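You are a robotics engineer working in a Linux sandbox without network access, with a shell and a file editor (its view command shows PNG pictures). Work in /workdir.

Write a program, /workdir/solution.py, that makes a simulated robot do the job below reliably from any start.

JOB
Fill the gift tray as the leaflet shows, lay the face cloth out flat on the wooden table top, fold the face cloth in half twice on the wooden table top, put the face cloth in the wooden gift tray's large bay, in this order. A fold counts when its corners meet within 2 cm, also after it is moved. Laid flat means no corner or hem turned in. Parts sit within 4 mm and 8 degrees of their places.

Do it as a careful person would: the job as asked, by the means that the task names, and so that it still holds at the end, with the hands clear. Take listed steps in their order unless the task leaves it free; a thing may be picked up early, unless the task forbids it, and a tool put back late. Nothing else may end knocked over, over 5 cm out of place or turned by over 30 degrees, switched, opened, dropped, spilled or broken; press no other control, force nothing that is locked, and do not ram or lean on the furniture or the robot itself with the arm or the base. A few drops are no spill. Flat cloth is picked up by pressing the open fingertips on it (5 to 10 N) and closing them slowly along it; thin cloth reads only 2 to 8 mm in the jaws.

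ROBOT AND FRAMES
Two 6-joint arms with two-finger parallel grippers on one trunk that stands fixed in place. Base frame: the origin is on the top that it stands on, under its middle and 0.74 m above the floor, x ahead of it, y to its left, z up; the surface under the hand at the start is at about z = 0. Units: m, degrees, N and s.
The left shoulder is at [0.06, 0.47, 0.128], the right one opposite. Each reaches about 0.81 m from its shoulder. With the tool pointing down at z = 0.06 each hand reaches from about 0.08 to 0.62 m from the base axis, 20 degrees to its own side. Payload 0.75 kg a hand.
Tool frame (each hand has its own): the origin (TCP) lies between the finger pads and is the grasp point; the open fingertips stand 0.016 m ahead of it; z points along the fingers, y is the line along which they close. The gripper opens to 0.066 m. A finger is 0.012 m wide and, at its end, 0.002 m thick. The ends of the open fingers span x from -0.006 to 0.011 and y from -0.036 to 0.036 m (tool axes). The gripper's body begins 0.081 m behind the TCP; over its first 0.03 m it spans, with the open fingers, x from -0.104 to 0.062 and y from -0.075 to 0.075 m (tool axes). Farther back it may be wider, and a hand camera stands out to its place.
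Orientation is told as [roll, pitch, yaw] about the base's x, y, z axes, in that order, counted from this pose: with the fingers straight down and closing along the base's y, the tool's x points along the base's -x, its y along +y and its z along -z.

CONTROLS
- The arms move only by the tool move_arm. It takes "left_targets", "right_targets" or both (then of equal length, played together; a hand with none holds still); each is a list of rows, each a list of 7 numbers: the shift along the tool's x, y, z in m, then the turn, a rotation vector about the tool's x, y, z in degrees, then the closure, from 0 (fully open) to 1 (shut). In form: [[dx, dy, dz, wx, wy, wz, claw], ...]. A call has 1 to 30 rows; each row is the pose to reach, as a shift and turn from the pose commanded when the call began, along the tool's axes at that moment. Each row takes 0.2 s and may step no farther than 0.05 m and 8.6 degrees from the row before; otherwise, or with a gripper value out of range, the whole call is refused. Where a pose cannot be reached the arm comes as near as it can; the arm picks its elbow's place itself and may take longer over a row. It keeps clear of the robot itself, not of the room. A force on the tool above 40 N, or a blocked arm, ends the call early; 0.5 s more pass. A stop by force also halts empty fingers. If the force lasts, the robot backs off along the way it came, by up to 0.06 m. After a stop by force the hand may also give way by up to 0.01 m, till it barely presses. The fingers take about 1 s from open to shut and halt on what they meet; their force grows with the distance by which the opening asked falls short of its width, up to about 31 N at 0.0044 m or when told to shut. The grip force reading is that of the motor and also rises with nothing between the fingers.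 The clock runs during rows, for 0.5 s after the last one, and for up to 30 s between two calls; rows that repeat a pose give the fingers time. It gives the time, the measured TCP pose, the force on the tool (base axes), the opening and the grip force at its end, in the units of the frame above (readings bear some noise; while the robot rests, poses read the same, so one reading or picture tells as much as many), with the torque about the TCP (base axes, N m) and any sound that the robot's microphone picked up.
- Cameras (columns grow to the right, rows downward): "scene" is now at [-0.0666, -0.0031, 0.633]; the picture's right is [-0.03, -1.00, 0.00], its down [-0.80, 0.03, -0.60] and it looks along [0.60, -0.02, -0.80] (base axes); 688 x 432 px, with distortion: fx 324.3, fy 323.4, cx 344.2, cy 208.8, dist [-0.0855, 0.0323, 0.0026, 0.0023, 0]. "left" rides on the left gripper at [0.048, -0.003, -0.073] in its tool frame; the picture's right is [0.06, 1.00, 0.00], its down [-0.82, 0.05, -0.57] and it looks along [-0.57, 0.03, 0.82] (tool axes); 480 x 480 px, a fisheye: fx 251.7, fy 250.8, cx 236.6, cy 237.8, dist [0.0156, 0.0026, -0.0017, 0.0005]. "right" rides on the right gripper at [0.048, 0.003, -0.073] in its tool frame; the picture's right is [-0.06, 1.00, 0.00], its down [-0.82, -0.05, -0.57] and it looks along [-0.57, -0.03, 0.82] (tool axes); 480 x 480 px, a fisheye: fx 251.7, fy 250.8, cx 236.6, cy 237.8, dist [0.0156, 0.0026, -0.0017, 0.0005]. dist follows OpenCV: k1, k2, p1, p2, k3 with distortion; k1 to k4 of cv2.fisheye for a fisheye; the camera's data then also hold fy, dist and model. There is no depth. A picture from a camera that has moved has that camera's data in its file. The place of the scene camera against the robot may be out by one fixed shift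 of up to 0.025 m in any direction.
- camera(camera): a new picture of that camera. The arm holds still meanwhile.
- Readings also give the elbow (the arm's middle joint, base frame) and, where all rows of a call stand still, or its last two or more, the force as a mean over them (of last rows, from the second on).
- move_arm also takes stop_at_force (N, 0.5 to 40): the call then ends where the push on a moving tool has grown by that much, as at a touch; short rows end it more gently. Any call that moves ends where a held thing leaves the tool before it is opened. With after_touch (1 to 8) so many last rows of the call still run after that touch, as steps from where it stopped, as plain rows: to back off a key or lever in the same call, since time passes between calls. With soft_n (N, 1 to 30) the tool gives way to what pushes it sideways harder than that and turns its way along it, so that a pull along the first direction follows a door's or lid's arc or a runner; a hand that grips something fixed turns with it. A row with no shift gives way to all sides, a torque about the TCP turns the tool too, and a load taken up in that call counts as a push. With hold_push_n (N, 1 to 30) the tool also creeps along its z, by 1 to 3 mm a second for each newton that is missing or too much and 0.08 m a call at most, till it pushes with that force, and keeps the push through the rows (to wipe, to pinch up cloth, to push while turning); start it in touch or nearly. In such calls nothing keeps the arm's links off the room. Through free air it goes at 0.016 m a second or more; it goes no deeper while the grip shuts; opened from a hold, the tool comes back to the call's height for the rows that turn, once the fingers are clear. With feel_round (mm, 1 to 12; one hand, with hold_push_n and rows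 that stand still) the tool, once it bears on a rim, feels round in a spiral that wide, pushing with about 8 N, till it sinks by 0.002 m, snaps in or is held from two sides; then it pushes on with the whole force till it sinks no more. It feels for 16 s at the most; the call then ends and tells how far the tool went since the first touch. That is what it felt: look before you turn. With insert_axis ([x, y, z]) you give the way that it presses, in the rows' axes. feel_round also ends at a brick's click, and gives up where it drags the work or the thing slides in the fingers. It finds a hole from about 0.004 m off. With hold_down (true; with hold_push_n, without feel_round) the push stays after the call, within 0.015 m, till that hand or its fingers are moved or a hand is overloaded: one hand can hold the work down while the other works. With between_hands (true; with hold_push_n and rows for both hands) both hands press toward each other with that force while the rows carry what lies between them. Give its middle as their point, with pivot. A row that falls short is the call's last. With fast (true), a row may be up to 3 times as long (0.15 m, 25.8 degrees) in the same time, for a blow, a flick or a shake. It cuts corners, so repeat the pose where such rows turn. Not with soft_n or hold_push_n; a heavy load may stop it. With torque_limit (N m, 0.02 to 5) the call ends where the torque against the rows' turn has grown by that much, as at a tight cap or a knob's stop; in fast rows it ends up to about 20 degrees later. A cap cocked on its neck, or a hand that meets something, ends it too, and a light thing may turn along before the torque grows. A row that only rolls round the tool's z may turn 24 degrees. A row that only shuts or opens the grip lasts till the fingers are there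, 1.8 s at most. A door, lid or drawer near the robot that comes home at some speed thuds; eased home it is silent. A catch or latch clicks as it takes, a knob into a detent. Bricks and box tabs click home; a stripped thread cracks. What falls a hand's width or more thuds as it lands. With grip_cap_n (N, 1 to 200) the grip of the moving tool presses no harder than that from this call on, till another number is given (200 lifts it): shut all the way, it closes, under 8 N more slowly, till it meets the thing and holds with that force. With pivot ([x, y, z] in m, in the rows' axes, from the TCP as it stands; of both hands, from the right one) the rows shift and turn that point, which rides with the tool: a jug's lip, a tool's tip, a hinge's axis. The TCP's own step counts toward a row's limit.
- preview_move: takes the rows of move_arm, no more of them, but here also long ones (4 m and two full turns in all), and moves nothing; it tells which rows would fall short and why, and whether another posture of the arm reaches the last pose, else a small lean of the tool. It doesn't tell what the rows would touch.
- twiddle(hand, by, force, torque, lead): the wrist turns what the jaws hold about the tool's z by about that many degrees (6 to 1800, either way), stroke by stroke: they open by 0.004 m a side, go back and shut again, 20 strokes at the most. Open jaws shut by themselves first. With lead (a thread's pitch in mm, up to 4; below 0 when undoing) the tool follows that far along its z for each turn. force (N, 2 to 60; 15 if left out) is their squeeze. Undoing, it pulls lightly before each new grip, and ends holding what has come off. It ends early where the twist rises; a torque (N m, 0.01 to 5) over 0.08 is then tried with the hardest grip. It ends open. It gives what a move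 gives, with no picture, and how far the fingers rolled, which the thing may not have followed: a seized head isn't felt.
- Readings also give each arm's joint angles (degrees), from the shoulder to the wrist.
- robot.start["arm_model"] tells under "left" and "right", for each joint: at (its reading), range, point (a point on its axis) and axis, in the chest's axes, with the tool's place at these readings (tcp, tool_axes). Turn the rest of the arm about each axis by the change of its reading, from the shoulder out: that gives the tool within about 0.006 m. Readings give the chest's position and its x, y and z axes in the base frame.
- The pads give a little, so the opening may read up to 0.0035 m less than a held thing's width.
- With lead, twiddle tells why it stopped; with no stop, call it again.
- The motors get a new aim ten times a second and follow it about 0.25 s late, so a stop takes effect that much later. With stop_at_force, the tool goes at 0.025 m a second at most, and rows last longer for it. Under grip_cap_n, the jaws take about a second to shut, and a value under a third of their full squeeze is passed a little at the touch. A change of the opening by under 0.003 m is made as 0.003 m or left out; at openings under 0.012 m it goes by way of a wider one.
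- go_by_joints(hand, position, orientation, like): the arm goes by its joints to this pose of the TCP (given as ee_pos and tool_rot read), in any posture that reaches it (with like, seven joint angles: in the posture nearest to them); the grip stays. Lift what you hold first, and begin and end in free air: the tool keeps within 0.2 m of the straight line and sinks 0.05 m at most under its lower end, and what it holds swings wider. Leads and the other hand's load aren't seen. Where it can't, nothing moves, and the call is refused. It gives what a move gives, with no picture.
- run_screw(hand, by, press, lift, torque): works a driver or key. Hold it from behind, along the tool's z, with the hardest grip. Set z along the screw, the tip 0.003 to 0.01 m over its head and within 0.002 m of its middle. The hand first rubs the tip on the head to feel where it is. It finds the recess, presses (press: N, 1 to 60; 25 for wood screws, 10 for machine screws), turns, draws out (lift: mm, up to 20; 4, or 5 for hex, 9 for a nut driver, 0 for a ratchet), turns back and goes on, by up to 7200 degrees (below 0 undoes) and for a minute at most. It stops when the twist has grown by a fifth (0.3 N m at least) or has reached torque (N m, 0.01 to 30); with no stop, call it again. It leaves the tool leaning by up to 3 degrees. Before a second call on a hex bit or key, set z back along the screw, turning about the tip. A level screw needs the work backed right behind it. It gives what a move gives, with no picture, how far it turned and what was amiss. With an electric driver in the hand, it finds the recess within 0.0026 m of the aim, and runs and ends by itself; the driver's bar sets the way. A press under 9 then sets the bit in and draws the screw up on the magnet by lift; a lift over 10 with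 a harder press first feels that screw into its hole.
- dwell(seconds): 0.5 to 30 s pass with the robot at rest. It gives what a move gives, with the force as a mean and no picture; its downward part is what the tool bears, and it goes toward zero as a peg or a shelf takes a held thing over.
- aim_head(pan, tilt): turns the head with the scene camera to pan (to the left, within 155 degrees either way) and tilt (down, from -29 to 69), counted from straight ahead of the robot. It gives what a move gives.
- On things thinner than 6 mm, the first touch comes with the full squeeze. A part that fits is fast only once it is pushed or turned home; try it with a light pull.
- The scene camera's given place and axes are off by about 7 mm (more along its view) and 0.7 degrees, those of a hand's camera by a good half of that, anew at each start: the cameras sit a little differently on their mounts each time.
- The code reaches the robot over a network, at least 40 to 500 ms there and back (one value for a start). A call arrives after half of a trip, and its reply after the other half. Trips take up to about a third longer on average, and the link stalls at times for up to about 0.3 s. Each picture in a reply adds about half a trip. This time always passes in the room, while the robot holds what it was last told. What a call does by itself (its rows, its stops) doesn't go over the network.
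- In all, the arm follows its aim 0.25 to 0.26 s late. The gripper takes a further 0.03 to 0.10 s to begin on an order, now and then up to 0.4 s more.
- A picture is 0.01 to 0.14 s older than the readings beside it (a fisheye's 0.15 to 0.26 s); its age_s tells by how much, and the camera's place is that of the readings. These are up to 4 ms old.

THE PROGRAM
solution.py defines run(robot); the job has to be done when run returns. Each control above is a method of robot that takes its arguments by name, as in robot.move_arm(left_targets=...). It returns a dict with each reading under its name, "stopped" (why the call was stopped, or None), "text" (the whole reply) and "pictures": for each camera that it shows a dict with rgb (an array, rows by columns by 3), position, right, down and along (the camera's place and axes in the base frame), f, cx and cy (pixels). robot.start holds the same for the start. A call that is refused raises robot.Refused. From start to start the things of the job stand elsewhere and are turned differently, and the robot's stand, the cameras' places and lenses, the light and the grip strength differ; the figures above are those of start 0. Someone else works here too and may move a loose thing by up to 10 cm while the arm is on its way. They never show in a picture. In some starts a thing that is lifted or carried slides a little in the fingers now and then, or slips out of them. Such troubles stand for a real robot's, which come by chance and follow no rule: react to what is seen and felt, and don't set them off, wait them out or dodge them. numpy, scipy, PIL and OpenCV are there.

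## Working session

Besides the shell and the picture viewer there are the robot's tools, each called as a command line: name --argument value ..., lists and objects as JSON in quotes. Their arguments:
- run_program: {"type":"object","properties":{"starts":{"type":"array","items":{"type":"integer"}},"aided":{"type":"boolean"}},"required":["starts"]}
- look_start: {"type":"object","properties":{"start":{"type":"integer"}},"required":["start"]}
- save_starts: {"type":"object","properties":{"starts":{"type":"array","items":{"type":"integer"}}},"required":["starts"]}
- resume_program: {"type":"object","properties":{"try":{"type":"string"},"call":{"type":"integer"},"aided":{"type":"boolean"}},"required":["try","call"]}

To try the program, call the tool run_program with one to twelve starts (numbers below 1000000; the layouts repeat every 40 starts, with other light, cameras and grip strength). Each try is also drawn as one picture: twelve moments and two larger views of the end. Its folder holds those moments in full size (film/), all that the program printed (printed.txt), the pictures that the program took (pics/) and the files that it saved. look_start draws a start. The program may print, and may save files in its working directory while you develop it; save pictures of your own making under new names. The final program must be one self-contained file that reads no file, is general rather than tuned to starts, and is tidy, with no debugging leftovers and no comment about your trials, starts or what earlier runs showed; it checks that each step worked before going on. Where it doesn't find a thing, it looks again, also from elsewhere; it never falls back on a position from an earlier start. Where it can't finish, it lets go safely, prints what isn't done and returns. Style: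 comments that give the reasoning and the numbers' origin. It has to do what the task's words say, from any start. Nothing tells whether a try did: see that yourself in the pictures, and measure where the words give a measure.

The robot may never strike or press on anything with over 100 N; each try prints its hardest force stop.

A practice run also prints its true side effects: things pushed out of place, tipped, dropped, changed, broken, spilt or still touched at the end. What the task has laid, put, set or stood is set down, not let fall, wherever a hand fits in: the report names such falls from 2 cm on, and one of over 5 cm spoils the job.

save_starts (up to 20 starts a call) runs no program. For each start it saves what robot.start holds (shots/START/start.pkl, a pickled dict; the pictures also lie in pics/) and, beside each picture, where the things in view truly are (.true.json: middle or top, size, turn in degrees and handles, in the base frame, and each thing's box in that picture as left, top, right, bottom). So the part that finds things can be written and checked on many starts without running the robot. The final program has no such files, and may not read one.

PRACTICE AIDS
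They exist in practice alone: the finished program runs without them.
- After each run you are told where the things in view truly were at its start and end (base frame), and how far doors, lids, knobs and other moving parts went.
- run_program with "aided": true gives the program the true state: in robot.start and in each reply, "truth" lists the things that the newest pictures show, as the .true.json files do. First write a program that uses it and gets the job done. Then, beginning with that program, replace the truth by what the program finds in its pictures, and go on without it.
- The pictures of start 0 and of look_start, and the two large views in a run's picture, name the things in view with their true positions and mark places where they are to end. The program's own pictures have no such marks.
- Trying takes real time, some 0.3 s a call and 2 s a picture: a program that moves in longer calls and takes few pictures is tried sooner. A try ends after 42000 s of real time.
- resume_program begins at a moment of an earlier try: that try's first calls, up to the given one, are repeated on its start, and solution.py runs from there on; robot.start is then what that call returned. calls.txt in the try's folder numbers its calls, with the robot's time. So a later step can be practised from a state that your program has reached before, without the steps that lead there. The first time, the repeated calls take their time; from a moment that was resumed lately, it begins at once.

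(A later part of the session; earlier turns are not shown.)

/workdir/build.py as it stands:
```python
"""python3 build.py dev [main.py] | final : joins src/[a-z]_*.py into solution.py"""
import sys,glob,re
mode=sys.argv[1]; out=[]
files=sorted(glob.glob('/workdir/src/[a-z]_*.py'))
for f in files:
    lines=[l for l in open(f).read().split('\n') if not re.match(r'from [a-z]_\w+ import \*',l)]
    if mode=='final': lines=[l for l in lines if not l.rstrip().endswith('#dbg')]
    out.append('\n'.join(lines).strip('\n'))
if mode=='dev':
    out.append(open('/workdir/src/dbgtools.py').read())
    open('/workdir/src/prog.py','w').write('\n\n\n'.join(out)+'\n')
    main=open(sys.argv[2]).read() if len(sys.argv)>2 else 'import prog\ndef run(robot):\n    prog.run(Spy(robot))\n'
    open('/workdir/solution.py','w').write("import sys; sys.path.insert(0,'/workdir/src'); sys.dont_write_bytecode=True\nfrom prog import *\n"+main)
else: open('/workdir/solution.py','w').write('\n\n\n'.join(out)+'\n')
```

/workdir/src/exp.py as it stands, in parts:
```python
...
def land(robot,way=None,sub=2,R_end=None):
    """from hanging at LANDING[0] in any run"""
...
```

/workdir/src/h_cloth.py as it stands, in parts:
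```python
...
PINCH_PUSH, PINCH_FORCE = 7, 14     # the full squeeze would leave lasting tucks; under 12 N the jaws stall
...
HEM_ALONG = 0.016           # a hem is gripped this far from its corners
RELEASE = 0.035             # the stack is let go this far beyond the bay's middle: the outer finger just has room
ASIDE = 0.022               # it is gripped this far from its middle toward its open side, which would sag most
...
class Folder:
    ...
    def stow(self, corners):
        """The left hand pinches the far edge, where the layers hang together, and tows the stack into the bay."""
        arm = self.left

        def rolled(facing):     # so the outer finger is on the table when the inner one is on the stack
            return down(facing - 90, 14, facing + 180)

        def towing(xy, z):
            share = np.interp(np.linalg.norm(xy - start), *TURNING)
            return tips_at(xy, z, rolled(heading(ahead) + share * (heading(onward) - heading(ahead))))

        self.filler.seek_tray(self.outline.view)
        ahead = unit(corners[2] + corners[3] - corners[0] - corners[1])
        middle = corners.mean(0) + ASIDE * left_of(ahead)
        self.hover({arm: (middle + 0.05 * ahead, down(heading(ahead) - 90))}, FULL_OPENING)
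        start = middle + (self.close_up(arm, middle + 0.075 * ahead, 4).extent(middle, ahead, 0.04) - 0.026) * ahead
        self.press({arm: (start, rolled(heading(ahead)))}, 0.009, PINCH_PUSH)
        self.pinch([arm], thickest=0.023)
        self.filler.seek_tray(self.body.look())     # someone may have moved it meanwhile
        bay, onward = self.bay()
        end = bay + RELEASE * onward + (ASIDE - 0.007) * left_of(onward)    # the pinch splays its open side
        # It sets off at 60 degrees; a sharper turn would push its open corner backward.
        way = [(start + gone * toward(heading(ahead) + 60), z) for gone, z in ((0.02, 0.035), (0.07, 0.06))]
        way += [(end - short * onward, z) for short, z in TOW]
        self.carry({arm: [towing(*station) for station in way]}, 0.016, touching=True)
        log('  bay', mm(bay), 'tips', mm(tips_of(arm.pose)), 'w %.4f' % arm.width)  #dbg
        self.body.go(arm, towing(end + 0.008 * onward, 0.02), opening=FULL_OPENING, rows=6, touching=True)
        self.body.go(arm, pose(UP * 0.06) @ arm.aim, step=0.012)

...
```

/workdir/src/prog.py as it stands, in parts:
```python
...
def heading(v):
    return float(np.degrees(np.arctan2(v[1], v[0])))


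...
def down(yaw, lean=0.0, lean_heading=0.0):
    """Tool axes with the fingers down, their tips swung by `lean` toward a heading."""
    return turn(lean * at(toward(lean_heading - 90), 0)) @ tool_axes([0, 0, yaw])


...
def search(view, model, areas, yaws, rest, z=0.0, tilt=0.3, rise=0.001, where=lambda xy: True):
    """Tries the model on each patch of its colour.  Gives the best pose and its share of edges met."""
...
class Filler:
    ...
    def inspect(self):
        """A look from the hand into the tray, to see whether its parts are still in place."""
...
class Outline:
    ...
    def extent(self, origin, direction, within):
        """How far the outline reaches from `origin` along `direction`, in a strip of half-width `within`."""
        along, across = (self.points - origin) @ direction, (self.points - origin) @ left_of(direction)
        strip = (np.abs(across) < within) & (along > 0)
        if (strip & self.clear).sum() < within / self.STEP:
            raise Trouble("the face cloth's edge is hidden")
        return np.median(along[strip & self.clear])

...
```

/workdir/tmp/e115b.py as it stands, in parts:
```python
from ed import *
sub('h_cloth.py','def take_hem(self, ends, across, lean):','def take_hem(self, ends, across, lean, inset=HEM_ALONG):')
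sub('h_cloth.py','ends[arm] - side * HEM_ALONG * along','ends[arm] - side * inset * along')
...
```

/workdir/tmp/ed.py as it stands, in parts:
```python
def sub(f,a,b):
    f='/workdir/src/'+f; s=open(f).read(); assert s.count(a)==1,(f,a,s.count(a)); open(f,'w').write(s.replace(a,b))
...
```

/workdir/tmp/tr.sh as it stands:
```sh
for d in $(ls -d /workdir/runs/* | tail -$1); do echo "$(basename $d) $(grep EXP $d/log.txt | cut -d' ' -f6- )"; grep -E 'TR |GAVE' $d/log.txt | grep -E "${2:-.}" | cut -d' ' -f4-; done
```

resume_program --try "121_start187" --call 290 --aided true

```text
start 187: the program ran to its end; ended at 491 s after 24 calls; force stops 0; side effects: none; picture: runs/135_start187/film.png
truly, at the start (base frame, m): wooden gift tray middle [0.316, 0.44, 0.018], turned -90.0 degrees; slatted soap dish middle [0.486, 0.535, 0.024], turned -90.0 degrees; blossom bath soap middle [0.475, 0.454, 0.021], turned -163.0 degrees; hand balm tin middle [0.363, 0.171, 0.017], turned -132.0 degrees; face cloth middle [0.496, -0.347, 0.007], its own corners [[0.489, -0.398, 0.008], [0.663, -0.473, 0.024], [0.409, -0.33, 0.008], [0.361, -0.198, 0.003]], 62% lying open; wooden table top top [0.346, 0.12, 0.0], turned -90.0 degrees; wooden gift tray's large bay top [0.316, 0.487, 0.006], turned -90.0 degrees; gift board middle [0.486, 0.45, 0.004], turned -90.0 degrees; bath gift leaflet middle [0.636, 0.556, 0.133], turned -90.0 degrees
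truly, at the end (base frame, m): wooden gift tray middle [0.314, 0.442, 0.018], turned -90.0 degrees; slatted soap dish middle [0.348, 0.342, 0.022], turned -90.0 degrees; blossom bath soap middle [0.347, 0.342, 0.045], turned -90.0 degrees; hand balm tin middle [0.257, 0.343, 0.023], turned -117.0 degrees; face cloth middle [0.317, 0.495, 0.019], its own corners [[0.249, 0.434, 0.033], [0.229, 0.442, 0.022], [0.229, 0.442, 0.016], [0.235, 0.439, 0.009]], 28% lying open; wooden table top top [0.346, 0.12, 0.0], turned -90.0 degrees; wooden gift tray's large bay top [0.314, 0.489, 0.006], turned -90.0 degrees; gift board middle [0.486, 0.45, 0.004], turned -90.0 degrees; microwave door middle [0.346, -0.804, 0.311], turned to 0.0 degrees (shut 0.0, open 100.0); bath gift leaflet middle [0.636, 0.556, 0.133], turned -90.0 degrees; microwave turntable middle [0.511, -0.812, 0.219], turned to 0.0 degrees (shut 0.0, open 90.0); top left sink unit drawer middle [0.375, -0.891, 0.047], slid to 0.0 (shut 0.0, open 0.475)
truly, parts that move: microwave door turns from 0 (shut) to 100 (open) degrees: 0 at the start, 0 to 0 on the way, 0 at the end; top left sink unit drawer slides from 0 (shut) to 475 (open) mm: 0 at the start, 0 to 0 on the way, 0 at the end; microwave turntable turns from 0 (shut) to 90 (open) degrees: 0 at the start, 0 to 0 on the way, 0 at the end
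```

resume_program --try "121_start187" --call 290 --aided true

```text
start 187: the program ran to its end; ended at 490 s after 23 calls; force stops 0; side effects: none; picture: runs/136_start187/film.png
truly, at the start (base frame, m): wooden gift tray middle [0.316, 0.44, 0.018], turned -90.0 degrees; slatted soap dish middle [0.486, 0.535, 0.024], turned -90.0 degrees; blossom bath soap middle [0.475, 0.454, 0.021], turned -163.0 degrees; hand balm tin middle [0.363, 0.171, 0.017], turned -132.0 degrees; face cloth middle [0.496, -0.347, 0.007], its own corners [[0.489, -0.398, 0.008], [0.663, -0.473, 0.024], [0.409, -0.33, 0.008], [0.361, -0.198, 0.003]], 62% lying open; wooden table top top [0.346, 0.12, 0.0], turned -90.0 degrees; wooden gift tray's large bay top [0.316, 0.487, 0.006], turned -90.0 degrees; gift board middle [0.486, 0.45, 0.004], turned -90.0 degrees; bath gift leaflet middle [0.636, 0.556, 0.133], turned -90.0 degrees
truly, at the end (base frame, m): wooden gift tray middle [0.314, 0.442, 0.018], turned -90.0 degrees; slatted soap dish middle [0.348, 0.343, 0.022], turned -90.0 degrees; blossom bath soap middle [0.347, 0.343, 0.045], turned -90.0 degrees; hand balm tin middle [0.257, 0.344, 0.023], turned -117.0 degrees; face cloth middle [0.313, 0.489, 0.02], its own corners [[0.241, 0.433, 0.032], [0.224, 0.438, 0.022], [0.222, 0.438, 0.016], [0.23, 0.436, 0.009]], 26% lying open; wooden table top top [0.346, 0.12, 0.0], turned -90.0 degrees; wooden gift tray's large bay top [0.314, 0.489, 0.006], turned -90.0 degrees; gift board middle [0.486, 0.45, 0.004], turned -90.0 degrees; microwave door middle [0.346, -0.804, 0.311], turned to 0.0 degrees (shut 0.0, open 100.0); bath gift leaflet middle [0.636, 0.556, 0.133], turned -90.0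 degrees; microwave turntable middle [0.511, -0.812, 0.219], turned to 0.0 degrees (shut 0.0, open 90.0); top left sink unit drawer middle [0.375, -0.891, 0.047], slid to 0.0 (shut 0.0, open 0.475)
truly, parts that move: microwave door turns from 0 (shut) to 100 (open) degrees: 0 at the start, 0 to 0 on the way, 0 at the end; microwave turntable turns from 0 (shut) to 90 (open) degrees: 0 at the start, 0 to 0 on the way, 0 at the end; top left sink unit drawer slides from 0 (shut) to 475 (open) mm: 0 at the start, 0 to 0 on the way, 0 at the end
```

resume_program --try "121_start187" --call 290 --aided true

```text
start 187: the program ran to its end; ended at 492 s after 24 calls; force stops 0; side effects: none; picture: runs/137_start187/film.png
truly, at the start (base frame, m): wooden gift tray middle [0.316, 0.44, 0.018], turned -90.0 degrees; slatted soap dish middle [0.486, 0.535, 0.024], turned -90.0 degrees; blossom bath soap middle [0.475, 0.454, 0.021], turned -163.0 degrees; hand balm tin middle [0.363, 0.171, 0.017], turned -132.0 degrees; face cloth middle [0.496, -0.347, 0.007], its own corners [[0.489, -0.398, 0.008], [0.663, -0.473, 0.024], [0.409, -0.33, 0.008], [0.361, -0.198, 0.003]], 62% lying open; wooden table top top [0.346, 0.12, 0.0], turned -90.0 degrees; wooden gift tray's large bay top [0.316, 0.487, 0.006], turned -90.0 degrees; gift board middle [0.486, 0.45, 0.004], turned -90.0 degrees; bath gift leaflet middle [0.636, 0.556, 0.133], turned -90.0 degrees
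truly, at the end (base frame, m): wooden gift tray middle [0.314, 0.442, 0.018], turned -90.0 degrees; slatted soap dish middle [0.348, 0.342, 0.022], turned -90.0 degrees; blossom bath soap middle [0.347, 0.342, 0.045], turned -90.0 degrees; hand balm tin middle [0.257, 0.343, 0.023], turned -117.0 degrees; face cloth middle [0.32, 0.485, 0.019], its own corners [[0.254, 0.419, 0.031], [0.234, 0.428, 0.021], [0.231, 0.429, 0.015], [0.24, 0.426, 0.009]], 28% lying open; wooden table top top [0.346, 0.12, 0.0], turned -90.0 degrees; wooden gift tray's large bay top [0.314, 0.489, 0.006], turned -90.0 degrees; gift board middle [0.486, 0.45, 0.004], turned -90.0 degrees; microwave door middle [0.346, -0.804, 0.311], turned to 0.0 degrees (shut 0.0, open 100.0); bath gift leaflet middle [0.636, 0.556, 0.133], turned -90.0 degrees; microwave turntable middle [0.511, -0.812, 0.219], turned to 0.0 degrees (shut 0.0, open 90.0); top left sink unit drawer middle [0.375, -0.891, 0.047], slid to 0.0 (shut 0.0, open 0.475)
truly, parts that move: microwave door turns from 0 (shut) to 100 (open) degrees: 0 at the start, 0 to 0 on the way, 0 at the end; microwave turntable turns from 0 (shut) to 90 (open) degrees: 0 at the start, 0 to 0 on the way, 0 at the end; top left sink unit drawer slides from 0 (shut) to 475 (open) mm: 0 at the start, 0 to 0 on the way, 0 at the end
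```

```bash
cd /workdir; sh tmp/tr.sh 6 'landed|pinched|lifted|towed|shift|GAVE|regrip' | sed 's/c3 \[[^]]*\]//' | cut -c1-130; python3 - <<'E'
import cv2,numpy as np,glob
cv2.imwrite('/workdir/tmp/m.png',np.vstack([cv2.imread(f) for f in sorted(glob.glob('/workdir/runs/1[23]*_start187/land.png'))]))
E
```

```text
132_start194 0.0 EXP tw(robot,'121_start194',roll=17,inset=.022,height=.011)
landed  tips [287.4 25.0 11.8]  [[2, 3], [0, 11], [-3, 11]] w 65.2 roll -16.4
pinched tips [280.1 22.0 9.5]  [[3, 3], [-1, 11], [-3, 11]] w 17.6 roll -17.2
lifted  tips [279.8 22.8 21.3]  [[2, 3], [-2, 11], [-4, 11]] w 12.9 roll -17.4
towed   tips [305.0 517.0 23.1]  [[1, 0], [5, 11], [4, 13]] w 12.3 roll -17.0
shift [[-1, -2], [5, 2], [6, 3]] max 14
133_start194 0.0 EXP tw(robot,'121_start194',roll=17,inset=.025,height=.011)
landed  tips [284.6 24.8 12.1]  [[2, 3], [0, 11], [-3, 11]] w 65.4 roll -16.7
pinched tips [278.2 22.1 8.9]  [[4, 4], [-1, 12], [-3, 12]] w 18.1 roll -17.4
lifted  tips [277.5 22.8 16.0]  [[3, 3], [-2, 11], [-4, 11]] w 13.4 roll -17.6
towed   tips [304.8 516.2 19.5]  [[4, -1], [5, 11], [4, 13]] w 12.7 roll -17.1
shift [[2, -2], [5, 1], [5, 2]] max 13
134_start194 0.0 EXP tw(robot,'121_start194',roll=17,inset=.028,height=.011)
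landed  tips [281.7 25.0 12.1]  [[2, 3], [0, 11], [-3, 11]] w 65.5 roll -16.7
pinched tips [276.7 22.2 8.7]  [[4, 4], [-1, 11], [-3, 11]] w 19.7 roll -17.3
lifted  tips [276.0 22.8 16.4]  [[3, 4], [-1, 11], [-4, 11]] w 13.2 roll -17.5
towed   tips [305.0 516.0 20.4]  [[4, 0], [4, 10], [4, 12]] w 12.5 roll -17.2
shift [[2, -2], [6, -1], [7, 1]] max 12
135_start187 0.0 EXP tw(robot,'121_start187',pics=True)
landed  tips [285.8 33.2 10.4]  [[-10, -14], [-3, 1], [-7, 4]] w 65.4 roll -13.6
pinched tips [279.7 30.1 9.8]  [[-10, -14], [-3, 1], [-6, 4]] w 19.5 roll -14.0
lifted  tips [280.1 28.9 23.8]  [[-10, -13], [-3, 1], [-6, 4]] w 12.0 roll -13.6
towed   tips [301.5 523.5 23.3]  [[-6, -13], [4, 5], [4, 6]] w 11.9 roll -13.9
shift [[3, 2], [6, 5], [9, 4]] max 22
136_start187 0.0 EXP tw(robot,'121_start187',roll=17,inset=.025,height=.011,pics=True)
landed  tips [287.1 34.5 12.4]  [[-10, -15], [-3, 1], [-6, 3]] w 65.4 roll -17.0
pinched tips [283.0 32.5 9.1]  [[-8, -13], [-3, 1], [-6, 4]] w 19.5 roll -17.4
lifted  tips [282.3 33.2 17.5]  [[-9, -13], [-3, 1], [-6, 4]] w 12.5 roll -17.6
towed   tips [298.1 521.2 20.8]  [[-3, -11], [3, 6], [3, 8]] w 12.5 roll -17.3
shift [[5, 5], [5, 5], [8, 6]] max 20
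137_start187 0.0 EXP tw(robot,'121_start187',roll=14,inset=.022,pics=True)
landed  tips [289.7 34.2 10.4]  [[-10, -14], [-2, 1], [-6, 3]] w 65.5 roll -13.8
pinched tips [280.4 29.4 9.6]  [[-9, -13], [-2, 1], [-6, 3]] w 19.0 roll -14.6
lifted  tips [280.9 28.9 19.8]  [[-10, -14], [-3, 1], [-6, 3]] w 12.8 roll -14.6
towed   tips [301.8 522.2 21.9]  [[-10, -13], [2, 5], [3, 8]] w 12.5 roll -14.2
shift [[1, 2], [5, 5], [9, 7]] max 25
```

View /workdir/tmp/m.png

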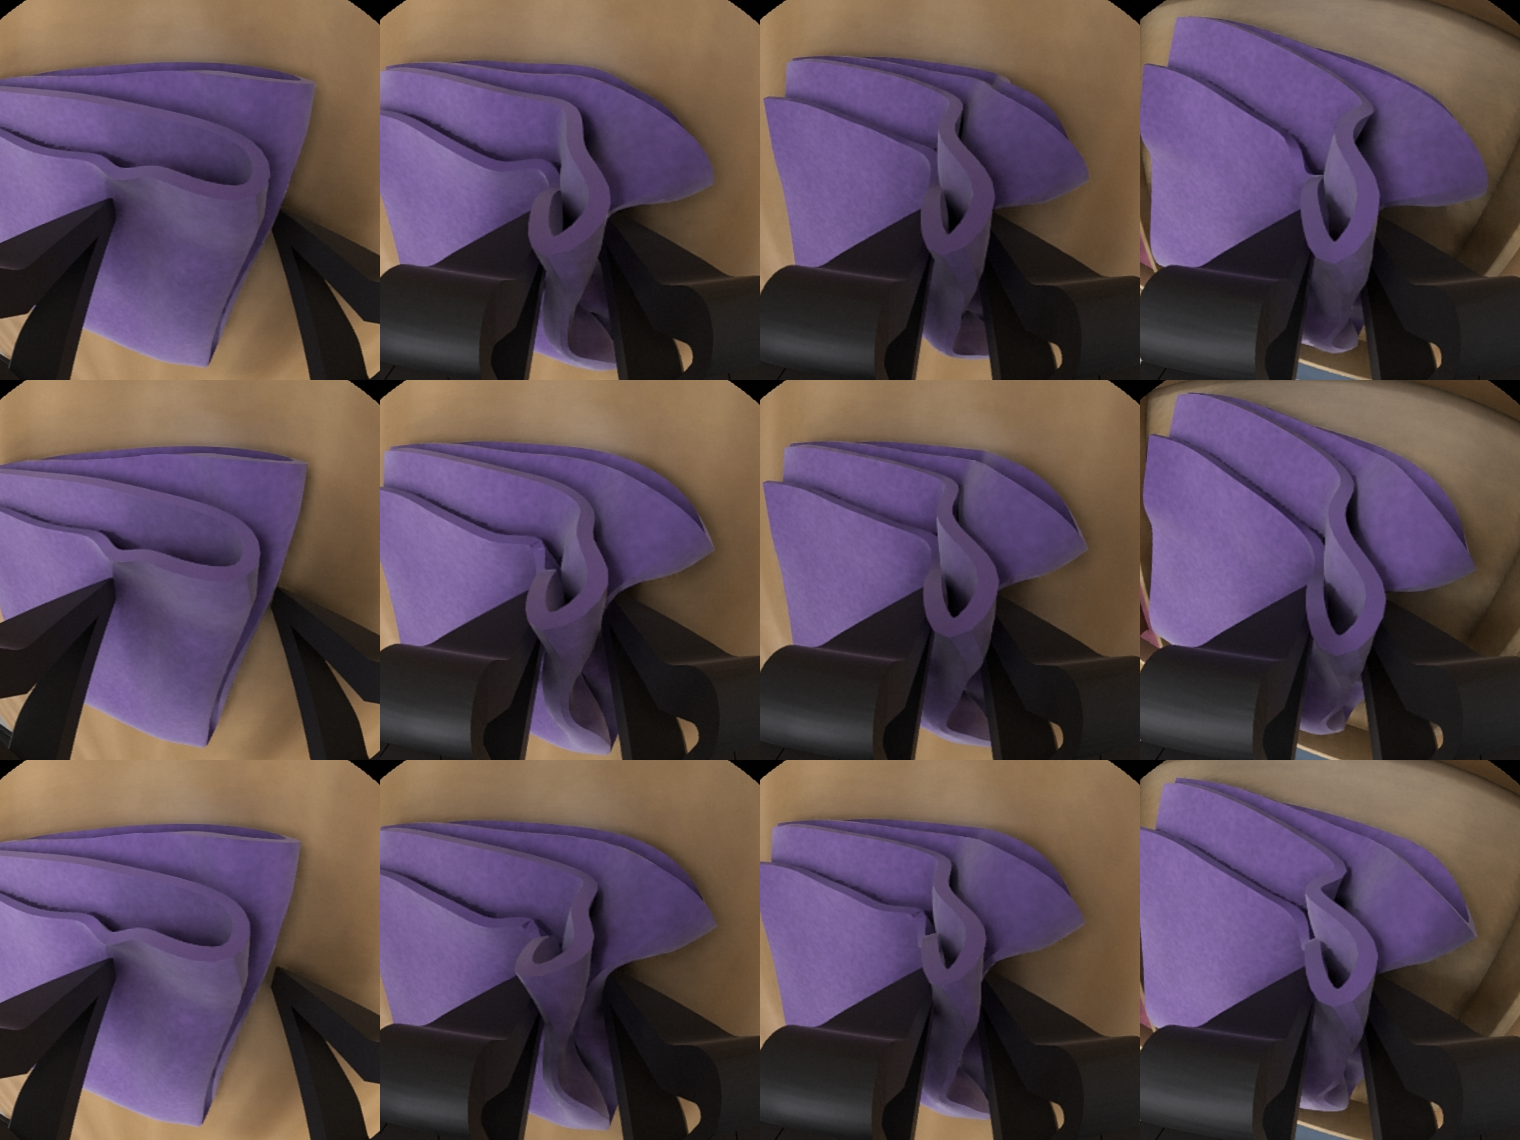

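```bash
cd /workdir; cd tmp; python3 - <<'E'
from ed import *
f='h_cloth.py'
import inspect; print(inspect.getsource(sub))
sub(f,"""        def rolled(facing):     # so the outer finger is on the table when the inner one is on the stack
            return down(facing - 90, 14, facing + 180)
""","""        def rolled(facing):
            \"\"\"The outer finger must stay on the table till it is under the lowest crease, while the inner
            one, 19 mm higher, bears on the stack just enough not to slip.\"\"\"
            return down(facing - 90, 17, facing + 180)
""")
sub(f,"extent(middle, ahead, 0.04) - 0.026) * ahead","extent(middle, ahead, 0.04) - 0.025) * ahead")
sub(f,"rolled(heading(ahead)))}, 0.009, PINCH_PUSH)","rolled(heading(ahead)))}, 0.011, PINCH_PUSH)")
sub(f,"RELEASE = 0.035 ","RELEASE = 0.033 ")
E
cd ..
sed -n '/CHECKPOINT step0/,/CHECKPOINT step2/p' runs/121_start187/log.txt | grep -vE ' (l|r) ([0-9]+|rejoin) aim' | cut -c1-190; echo; sed -n '/CHECKPOINT step1/,/CHECKPOINT step2/p' runs/110_start42/log.txt | grep -vE ' (l|r) ([0-9]+|rejoin) aim' | cut -c1-190
```

```text
def sub(f,a,b):
    f='/workdir/src/'+f; s=open(f).read(); assert s.count(a)==1,(f,a,s.count(a)); open(f,'w').write(s.replace(a,b))

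237 367.6 CHECKPOINT step0
240 374.2   see left area 0.0096 c2[0.6 -2.0] | true [[151, -209, 3], [446, -204, 3], [449, 98, 3], [149, 90, 3]] 1.0
240 374.2   agree 2.5
240 374.2 corner left [449.6 96.0] from guess [-2.4 -2.5] 90 0.8
241 374.2   see right area 0.0105 c1[1.4 1.5] | true [[151, -209, 3], [446, -204, 3], [449, 98, 3], [149, 90, 3]] 1.0
241 374.2   agree 1.5
241 374.2 corner right [447.4 -202.5] from guess [-3.6 -6.4] 86 0.9
248 384.3 landed left [3.3 -3.8 4.5] [2.0, -1.2, 11.2]
248 384.3 landed right [2.8 3.2 3.7] [0.7, 0.2, 12.3]
249 387.9 pinched left w 0.0048 [434.4 72.5 4.2] 11.1
249 387.9 pinched right w 0.0050 [433.3 -180.9 3.6] 10.8
254 394.4   see left area 0.0090 c3[-0.8 -6.1] | true [[166, -210, 3], [264, -194, 78], [265, 97, 82], [164, 91, 3]] 0.55
254 394.4 corner left [163.2 84.9] from guess [-2.4 -8.1] 91 0.9
255 394.4   see right area 0.0097 c0[-0.4 -0.1] | true [[166, -210, 3], [264, -194, 78], [265, 97, 82], [164, 91, 3]] 0.55
255 394.4 corner right [165.6 -210.1] from guess [2.2 -4.7] 77 1.1
259 400.6 fold1 w 0.0048 end err [-0.3 -1.2 0.0]
259 400.6 fold1 w 0.0045 end err [-1.2 0.4 -0.0]
265 411.0   see over area 0.0424 c0[4.6 0.1] c1[144.3 2.0] c3[143.3 10.4] c3[2.6 3.4] | true [[172, -208, 3], [179, -200, 22], [164, 96, 20], [167, 93, 3]] 0.51
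265 411.0   rectangle [298.9 141.4 295.5 144.0] stray [3.4 1.6 4.6 3.5] [164.1 94.0] 93
265 411.0 REL step1 [[5, -301, 0], [12, -293, 19], [-3, 3, 17]] [167.0 93.0 3.0] max 304 top 0.024 0.51
265 411.0 CHECKPOINT step1
268 416.1   see right area 0.0148 c0[3.5 1.1] c1[145.3 8.5] | true [[172, -208, 3], [179, -200, 22], [164, 96, 20], [167, 93, 3]] 0.51
268 416.1   agree 2.4
268 416.1   end [0.2 6.9]
275 427.0 landed right [0.8 2.7 7.0] [-0.1, 2.0, 11.4]
276 430.3 NOTE regrip None [13.0]
277 431.6 pinched right w 0.0125 [249.5 -166.3 6.4] 14.2
281 436.8   see right area 0.0167 c2[-0.6 3.8] | true [[170, -106, 84], [169, -102, 99], [161, 80, 20], [165, 78, 3]] 0.32
281 436.8   end [-4.7 -2.1]
285 442.7 fold2 held [3.8 -63.3] end err [-0.1 1.3 -0.0]
290 452.6   see over area 0.0213 c0[150.8 -123.0] c3[136.9 11.5] c3[-1.9 -1.2] c0[5.6 -137.3] | true [[162, 64, 26], [167, 81, 15], [164, 82, 9], [170, 80, 3]] 0.28
290 452.6   rectangle [153.3 141.5 152.4 140.3] stray [4.5 1.3 1.3 3.6] [169.8 77.5] 89
290 452.6 REL step2 [[-8, -16, 23], [-3, 1, 12], [-6, 2, 6]] [170.0 80.0 3.0] max 18 top 0.043 0.28
290 452.6 CHECKPOINT step2

205 286.6 CHECKPOINT step1
208 291.3   see right area 0.0153 c0[1.4 0.6] c1[150.5 4.3] | true [[165, -210, 3], [165, -202, 20], [162, 97, 18], [162, 89, 3]] 0.52
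208 291.3   agree 3.8
208 291.3   end [-1.8 4.0]
212 297.4 landed right [1.5 1.5 6.3] [0.3, 2.0, 9.0]
213 300.5 NOTE regrip None [15.7]
214 301.6 pinched right w 0.0148 [239.1 -168.6 6.3] 15.8
218 306.4   see right area 0.0162 c2[0.2 5.2] | true [[172, -106, 71], [163, -104, 89], [161, 77, 18], [162, 70, 3]] 0.31
218 306.4   end [0.2 -5.4]
222 311.4 fold2 held [2.8 -54.8] end err [1.3 -0.9 0.2]
227 320.8   see over area 0.0211 c3[152.4 -116.6] c0[148.9 7.6] c1[4.3 2.1] c3[7.5 -130.6] | true [[154, 79, 23], [152, 89, 11], [148, 70, 8], [152, 63, 3]] 0.28
227 320.8   rectangle [156.1 140.8 142.1 143.8] stray [4.2 1.7 3.7 1.9] [153.8 89.2] 92
227 320.8 REL step2 [[2, 16, 20], [0, 26, 8], [-4, 7, 5]] [152.0 63.0 3.0] max 26 top 0.043 0.28
227 320.8 CHECKPOINT step2
```

```bash
cd /workdir; cat > tmp/w9.py <<'E'
import sys,re,glob,numpy as np,ast
def rel(l):
    m=re.search(r'REL (\w+) (\[\[.*?\]\]) \[(.*?)\]',l); c3=np.array([float(x) for x in m[3].split()]); return np.vstack([np.array(ast.literal_eval(m[2]))+c3,c3])
out=[]
for run in sys.argv[1:]:
  for d in sorted(glob.glob('/workdir/runs/%s*/log.txt'%run)):
    T=open(d).read()
    if 'CHECKPOINT step2' not in T or 'CHECKPOINT step1' not in T: continue
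    L=T.split('\n'); g=lambda t:[l for l in L if 'REL '+t in l]
    S=T[T.rindex('CHECKPOINT step1'):]; S=S[:S.index('CHECKPOINT step2')]
    A,B=rel(g('step1')[-1]),rel(g('step2')[-1]); y=(A[3]-A[0])[:2]; y/=np.linalg.norm(y); M=np.array([[y[1],-y[0]],y])
    w0=re.search(r'regrip (\w+) \[(.*?)\]',S); w=float(re.search(r'pinched right w (\S+)',S)[1])*1000
    ws=[float(x)*1000 for x in re.findall(r' r \S+ aim .* w (\S+)',S[S.index('pinched right'):])]
    land=re.search(r'landed right \[(.*?)\]',S)[1]; held=re.search(r'held \[(.*?)\]',S)[1]; ends=re.findall(r'  end \[\S+ (\S+)\]',S)
    sp=max(np.linalg.norm((a-b)[:2]) for a in B for b in B)
    out.append((float(w0[2]) if w0 else w,'%-8s F1 %3.0f %3.0f land %-14s w %4s %4.1f %4.1f %4.1f held %-11s ends %-11s c0 %3.0f %3.0f c1 %3.0f %3.0f c2 %3.0f sp %2.0f %s'%(d.split('/')[-2].replace('_start','/'),*(M@(A[1]-A[0])[:2]),land,w0[2] if w0 else '',w,ws[0],ws[1],held,' '.join(ends),*(M@(B[0]-B[3])[:2]),*(M@(B[1]-B[3])[:2]),(M@(B[2]-B[3])[:2])[1],sp,'x%d'%len(g('step2'))*(len(g('step2'))>1))))
for _,l in sorted(out): print(l)
E
python3 tmp/w9.py 107 110 111 114 115 121
```

```text
107/45   F1  -4  10 land -0.3 1.7 5.6   w       7.2  7.2  7.2 held 1.6 -64.2   ends 5.1 -6.0    c0   2  -3 c1  -2   9 c2   8 sp 13 
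115/52   F1  -7  14 land 1.7 1.0 6.2    w       7.4  7.4  7.4 held 4.3 -61.0   ends 4.8 -9.2    c0   5   4 c1   0  14 c2  12 sp 14 
107/153  F1  -8  13 land -0.1 0.0 7.1   w       7.5  7.5  7.5 held 1.3 -62.8   ends 5.5 -7.4    c0   5  -0 c1  -2   9 c2  10 sp 12 x2
114/35   F1  -8  11 land 0.7 1.0 6.3    w       7.5  7.2  7.2 held 1.8 -61.6   ends 7.7 -4.4    c0   8   2 c1  -1  11 c2  11 sp 15 x2
115/50   F1 -13  13 land 3.3 2.9 6.2    w       7.5  7.0  7.0 held 5.8 -63.2   ends 7.9 -7.7    c0   9   4 c1  -1  14 c2  11 sp 17 
121/186  F1  -1  12 land 0.0 0.8 5.7    w       7.6  7.2  7.2 held 1.6 -60.3   ends 5.3 -9.5    c0   5   7 c1   3  15 c2  11 sp 15 
107/68   F1  -1   9 land 0.6 2.1 6.2    w       7.8  7.6  7.6 held 0.3 -64.7   ends 5.6 -3.9    c0  -2  -5 c1  -5   6 c2   8 sp 14 
107/75   F1   3  11 land 0.7 1.7 6.0    w       7.8  7.7  7.5 held 1.8 -63.0   ends 4.8 -4.3    c0   1  -0 c1   0  10 c2   9 sp 10 
115/43   F1 -14  15 land 0.7 1.6 6.6    w       7.8  7.4  7.4 held 2.4 -62.3   ends 7.0 -6.8    c0  14   6 c1   4  17 c2  11 sp 18 
121/193  F1   0  12 land 0.8 1.1 5.7    w       7.8  7.6  7.6 held 2.3 -60.4   ends 4.2 -6.5    c0   3   1 c1   0  11 c2   9 sp 11 
115/41   F1 -14  14 land 0.2 1.9 6.1    w       8.0  7.7  7.7 held 0.6 -62.2   ends 7.1 -9.2    c0  13   5 c1   0  13 c2  12 sp 19 
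107/49   F1  -5  10 land 0.3 0.5 5.6    w       8.2  8.2  8.2 held 1.5 -63.4   ends 6.3 -5.7    c0   3  -2 c1  -1  10 c2   8 sp 13 
115/44   F1 -10  13 land 0.9 2.6 5.9    w       8.2  6.8  6.8 held 2.9 -61.9   ends 8.9 -10.6   c0   9   6 c1   1  18 c2  11 sp 18 
114/169  F1  -5  10 land 0.4 2.6 6.1    w       8.3  7.9  7.9 held 3.9 -61.8   ends 6.4 -4.1    c0  -0  -3 c1  -4   9 c2   8 sp 13 
121/190  F1  -1  12 land -0.2 0.5 6.3   w       8.3  7.8  7.8 held 0.9 -60.9   ends 6.4 -6.2    c0   2   2 c1  -1  11 c2  11 sp 11 
121/194  F1   0  13 land -0.0 1.8 6.5   w       8.3  8.0  8.0 held 1.3 -61.1   ends 6.6 -5.4    c0   2   3 c1  -2  11 c2  11 sp 12 
114/167  F1  -6  12 land 0.1 0.2 6.6    w       8.4  8.2  7.9 held 2.7 -60.1   ends 3.3 -4.9    c0   1  -1 c1  -2  12 c2   8 sp 13 
121/185  F1   3  17 land 1.7 2.1 5.5    w       8.4  8.0  8.0 held 2.5 -62.5   ends 9.3 -7.2    c0   2   6 c1   3  10 c2  10 sp 11 
121/191  F1  -1  11 land 1.7 1.3 6.1    w       8.4  7.2  7.2 held 0.8 -61.8   ends 6.3 -2.7    c0  -1  -1 c1  -2   9 c2   8 sp 11 
107/43   F1   1  14 land 0.8 1.6 6.2    w       8.5  7.4  7.4 held 0.9 -64.3   ends 7.0 -2.0    c0   2   2 c1   0   9 c2   7 sp  9 
110/63   F1   1  11 land 0.8 1.6 8.0    w       8.5  8.3  8.3 held -0.1 -62.2  ends 7.4 -2.7    c0  -0   2 c1   2  15 c2   8 sp 15 
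121/192  F1   0  12 land 1.6 3.1 6.6    w       8.5  8.0  8.0 held 3.4 -63.7   ends 5.8 -3.5    c0  -1  -1 c1  -2   7 c2   7 sp  9 
107/74   F1  -3  12 land 1.6 3.3 6.6    w       8.6  7.9  7.9 held 3.5 -65.3   ends 7.0 -3.8    c0   5  -0 c1  -1   8 c2  10 sp 13 
107/46   F1  -1  10 land 2.3 1.6 6.1    w       8.8  8.4  8.0 held 4.8 -64.1   ends 5.4 -4.7    c0   2  -3 c1   0   8 c2   9 sp 14 
111/155  F1  -4  10 land 0.7 1.9 5.9    w       8.8  7.8  7.8 held 2.2 -63.5   ends 4.5 -2.7    c0   5  -2 c1   2  10 c2  11 sp 16 
111/48   F1   3  11 land 1.9 2.1 6.7    w       9.0  8.6  8.6 held 3.4 -63.7   ends 8.3 -4.2    c0   1  -0 c1   1   7 c2  10 sp 11 
114/161  F1   3  16 land 0.1 2.2 6.0    w       9.0  7.6  7.6 held -1.5 -62.7  ends 8.9 -3.5    c0   4  -1 c1   6   5 c2   7 sp  9 
110/54   F1  -3  13 land 0.5 2.2 6.9    w       9.1  8.9  8.9 held 4.2 -63.2   ends 7.3 -5.6    c0   4   2 c1  -2  12 c2  10 sp 12 
110/70   F1  -0  12 land 0.4 0.7 5.7    w       9.1  8.6  8.6 held -0.1 -61.9  ends 6.4 -6.8    c0   0  -3 c1  -2   6 c2   8 sp 12 
115/46   F1  -5  13 land 0.7 1.7 6.1    w       9.1  7.3  7.3 held 3.2 -62.2   ends 4.1 -4.8    c0   1  -3 c1  -5   8 c2   7 sp 13 
107/120  F1  -2  11 land 2.0 -0.1 6.8   w       9.2  8.8  8.6 held 3.5 -61.0   ends 5.4 -3.3    c0   1  -2 c1  -1  10 c2   7 sp 12 
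115/45   F1 -13  14 land -1.4 0.2 5.4   w       9.4  9.1  9.1 held -2.0 -60.0  ends 7.1 -9.7    c0   9   6 c1  -3  15 c2  13 sp 17 
121/176  F1  -3  10 land 0.7 0.1 6.0    w       9.4  9.0  9.0 held 0.9 -60.3   ends 5.4 -5.9    c0  -0   2 c1  -2  14 c2   9 sp 14 
111/75   F1   1  11 land -0.1 1.3 6.3   w       9.5  8.8  8.8 held 1.3 -62.3   ends 4.4 -4.5    c0   1  -0 c1   1  10 c2   9 sp 10 
107/29   F1   0  10 land -2.1 1.8 6.1   w       9.8  8.4  8.4 held -0.8 -61.5  ends 4.9 -3.5    c0  -4  -4 c1  -4   9 c2   6 sp 13 
114/166  F1  -5  13 land -0.0 3.6 7.7   w       9.9  9.3  8.7 held 3.4 -64.1   ends 4.8 -1.8    c0  -6  -6 c1 -10   6 c2   6 sp 13 
111/42   F1  -1  11 land 1.5 3.5 7.1    w      10.1  9.6  8.4 held 8.1 -64.2   ends 4.2 -2.6    c0  -2   0 c1  -2  12 c2   8 sp 12 
121/184  F1   5  15 land 1.3 2.5 5.9    w      10.1  9.9  9.9 held 1.8 -62.8   ends 9.2 -4.2    c0  -4   5 c1   2  14 c2   9 sp 14 
121/188  F1  -3  10 land -0.4 1.0 7.3   w      10.1  8.6  8.6 held -3.8 -61.1  ends 5.5 -2.5    c0  -4   2 c1  -5  13 c2   6 sp 14 
110/57   F1   1  13 land 1.0 2.6 5.8    w      10.6  9.1  9.1 held 2.2 -64.1   ends 6.7 -1.5    c0  -2   0 c1   0   7 c2   7 sp  8 
110/64   F1   4  11 land 0.2 2.0 5.8    w      10.7 10.0 10.0 held 1.3 -63.3   ends 6.6 -2.1    c0  -5  -6 c1  -5   2 c2   3 sp  9 
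114/162  F1   1  10 land 2.0 5.1 7.5    w      10.7  6.5  6.5 held 2.1 -64.7   ends 6.6 -0.0    c0   6  -6 c1  -0  14 c2   7 sp 21 
121/189  F1  -5  13 land 0.6 3.5 5.9    w      10.7 10.1 10.1 held 0.8 -63.6   ends 6.6 -4.1    c0   3   3 c1   1  15 c2  10 sp 15 
107/44   F1   2   8 land -0.1 -0.5 6.4  w      10.9 10.4  9.5 held -1.2 -54.5  ends 7.8 -8.6    c0  -6   4 c1  -4  16 c2   8 sp 16 
111/115  F1  -2  11 land 1.4 1.9 7.3    w      10.9 10.5 10.5 held 2.5 -63.3   ends 5.6 -3.3    c0   3  -1 c1   1   9 c2   9 sp 10 
110/58   F1  -3  12 land -1.2 3.0 6.1   w      11.0  9.6  9.6 held 0.4 -64.6   ends 4.2 -3.4    c0  -1  -3 c1  -2   8 c2   8 sp 11 
110/61   F1   5  11 land 1.2 2.4 6.4    w 11.2  9.9  9.9  9.6 held 3.0 -63.8   ends 6.9 -3.5    c0  -7  -2 c1  -5   9 c2   7 sp 11 
110/66   F1  -2  12 land -0.2 1.7 6.9   w 11.5 10.7  9.9  9.9 held 1.8 -63.1   ends 6.6 -5.8    c0  -2   0 c1  -6  12 c2   9 sp 13 
114/163  F1  -1  11 land -0.2 -0.2 7.4  w 12.2 11.5 10.6 10.6 held 0.1 -59.4   ends 9.2 -3.1    c0  -2   4 c1 -10  15 c2   7 sp 18 
110/67   F1  -1   9 land 2.3 3.4 5.7    w 12.5 10.4  8.5  8.5 held 2.5 -62.4   ends 6.4 -3.1    c0  -5  -4 c1  -4   8 c2   7 sp 12 
115/47   F1 -12  11 land 0.6 3.0 6.5    w 12.5  9.0  8.4  8.4 held 1.2 -63.1   ends 8.4 -6.1    c0   8   6 c1   0  20 c2  10 sp 20 
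121/187  F1   7   8 land 0.8 2.7 7.0    w 13.0 12.5 10.9 10.9 held 3.8 -63.3   ends 6.9 -2.1    c0  -8 -16 c1  -3   1 c2   2 sp 18 
107/128  F1  -1   8 land 1.2 2.0 6.3    w 13.2 11.2 10.0 10.0 held 2.5 -57.1   ends 5.5 -1.5    c0  -6   4 c1  -6  17 c2   7 sp 18 
110/48   F1  -2  13 land 2.2 3.5 7.5    w 13.4 11.8  8.3  8.3 held 4.3 -57.0   ends 8.0 -2.7    c0  -1   9 c1  -1  19 c2   8 sp 19 
110/42   F1   0   8 land 1.5 1.5 6.3    w 15.7 14.8  7.8  7.8 held 2.8 -54.8   ends 4.0 -5.4    c0   2  16 c1   0  26 c2   7 sp 26 
114/171  F1   1  12 land 2.3 5.7 6.5    w 18.6  9.6  7.8  7.8 held 3.6 -66.0   ends 4.3 2.6     c0  -2   3 c1  -3  16 c2  10 sp 16 
```

```bash
cd /workdir; python3 build.py dev
```

```text
(no output)
```

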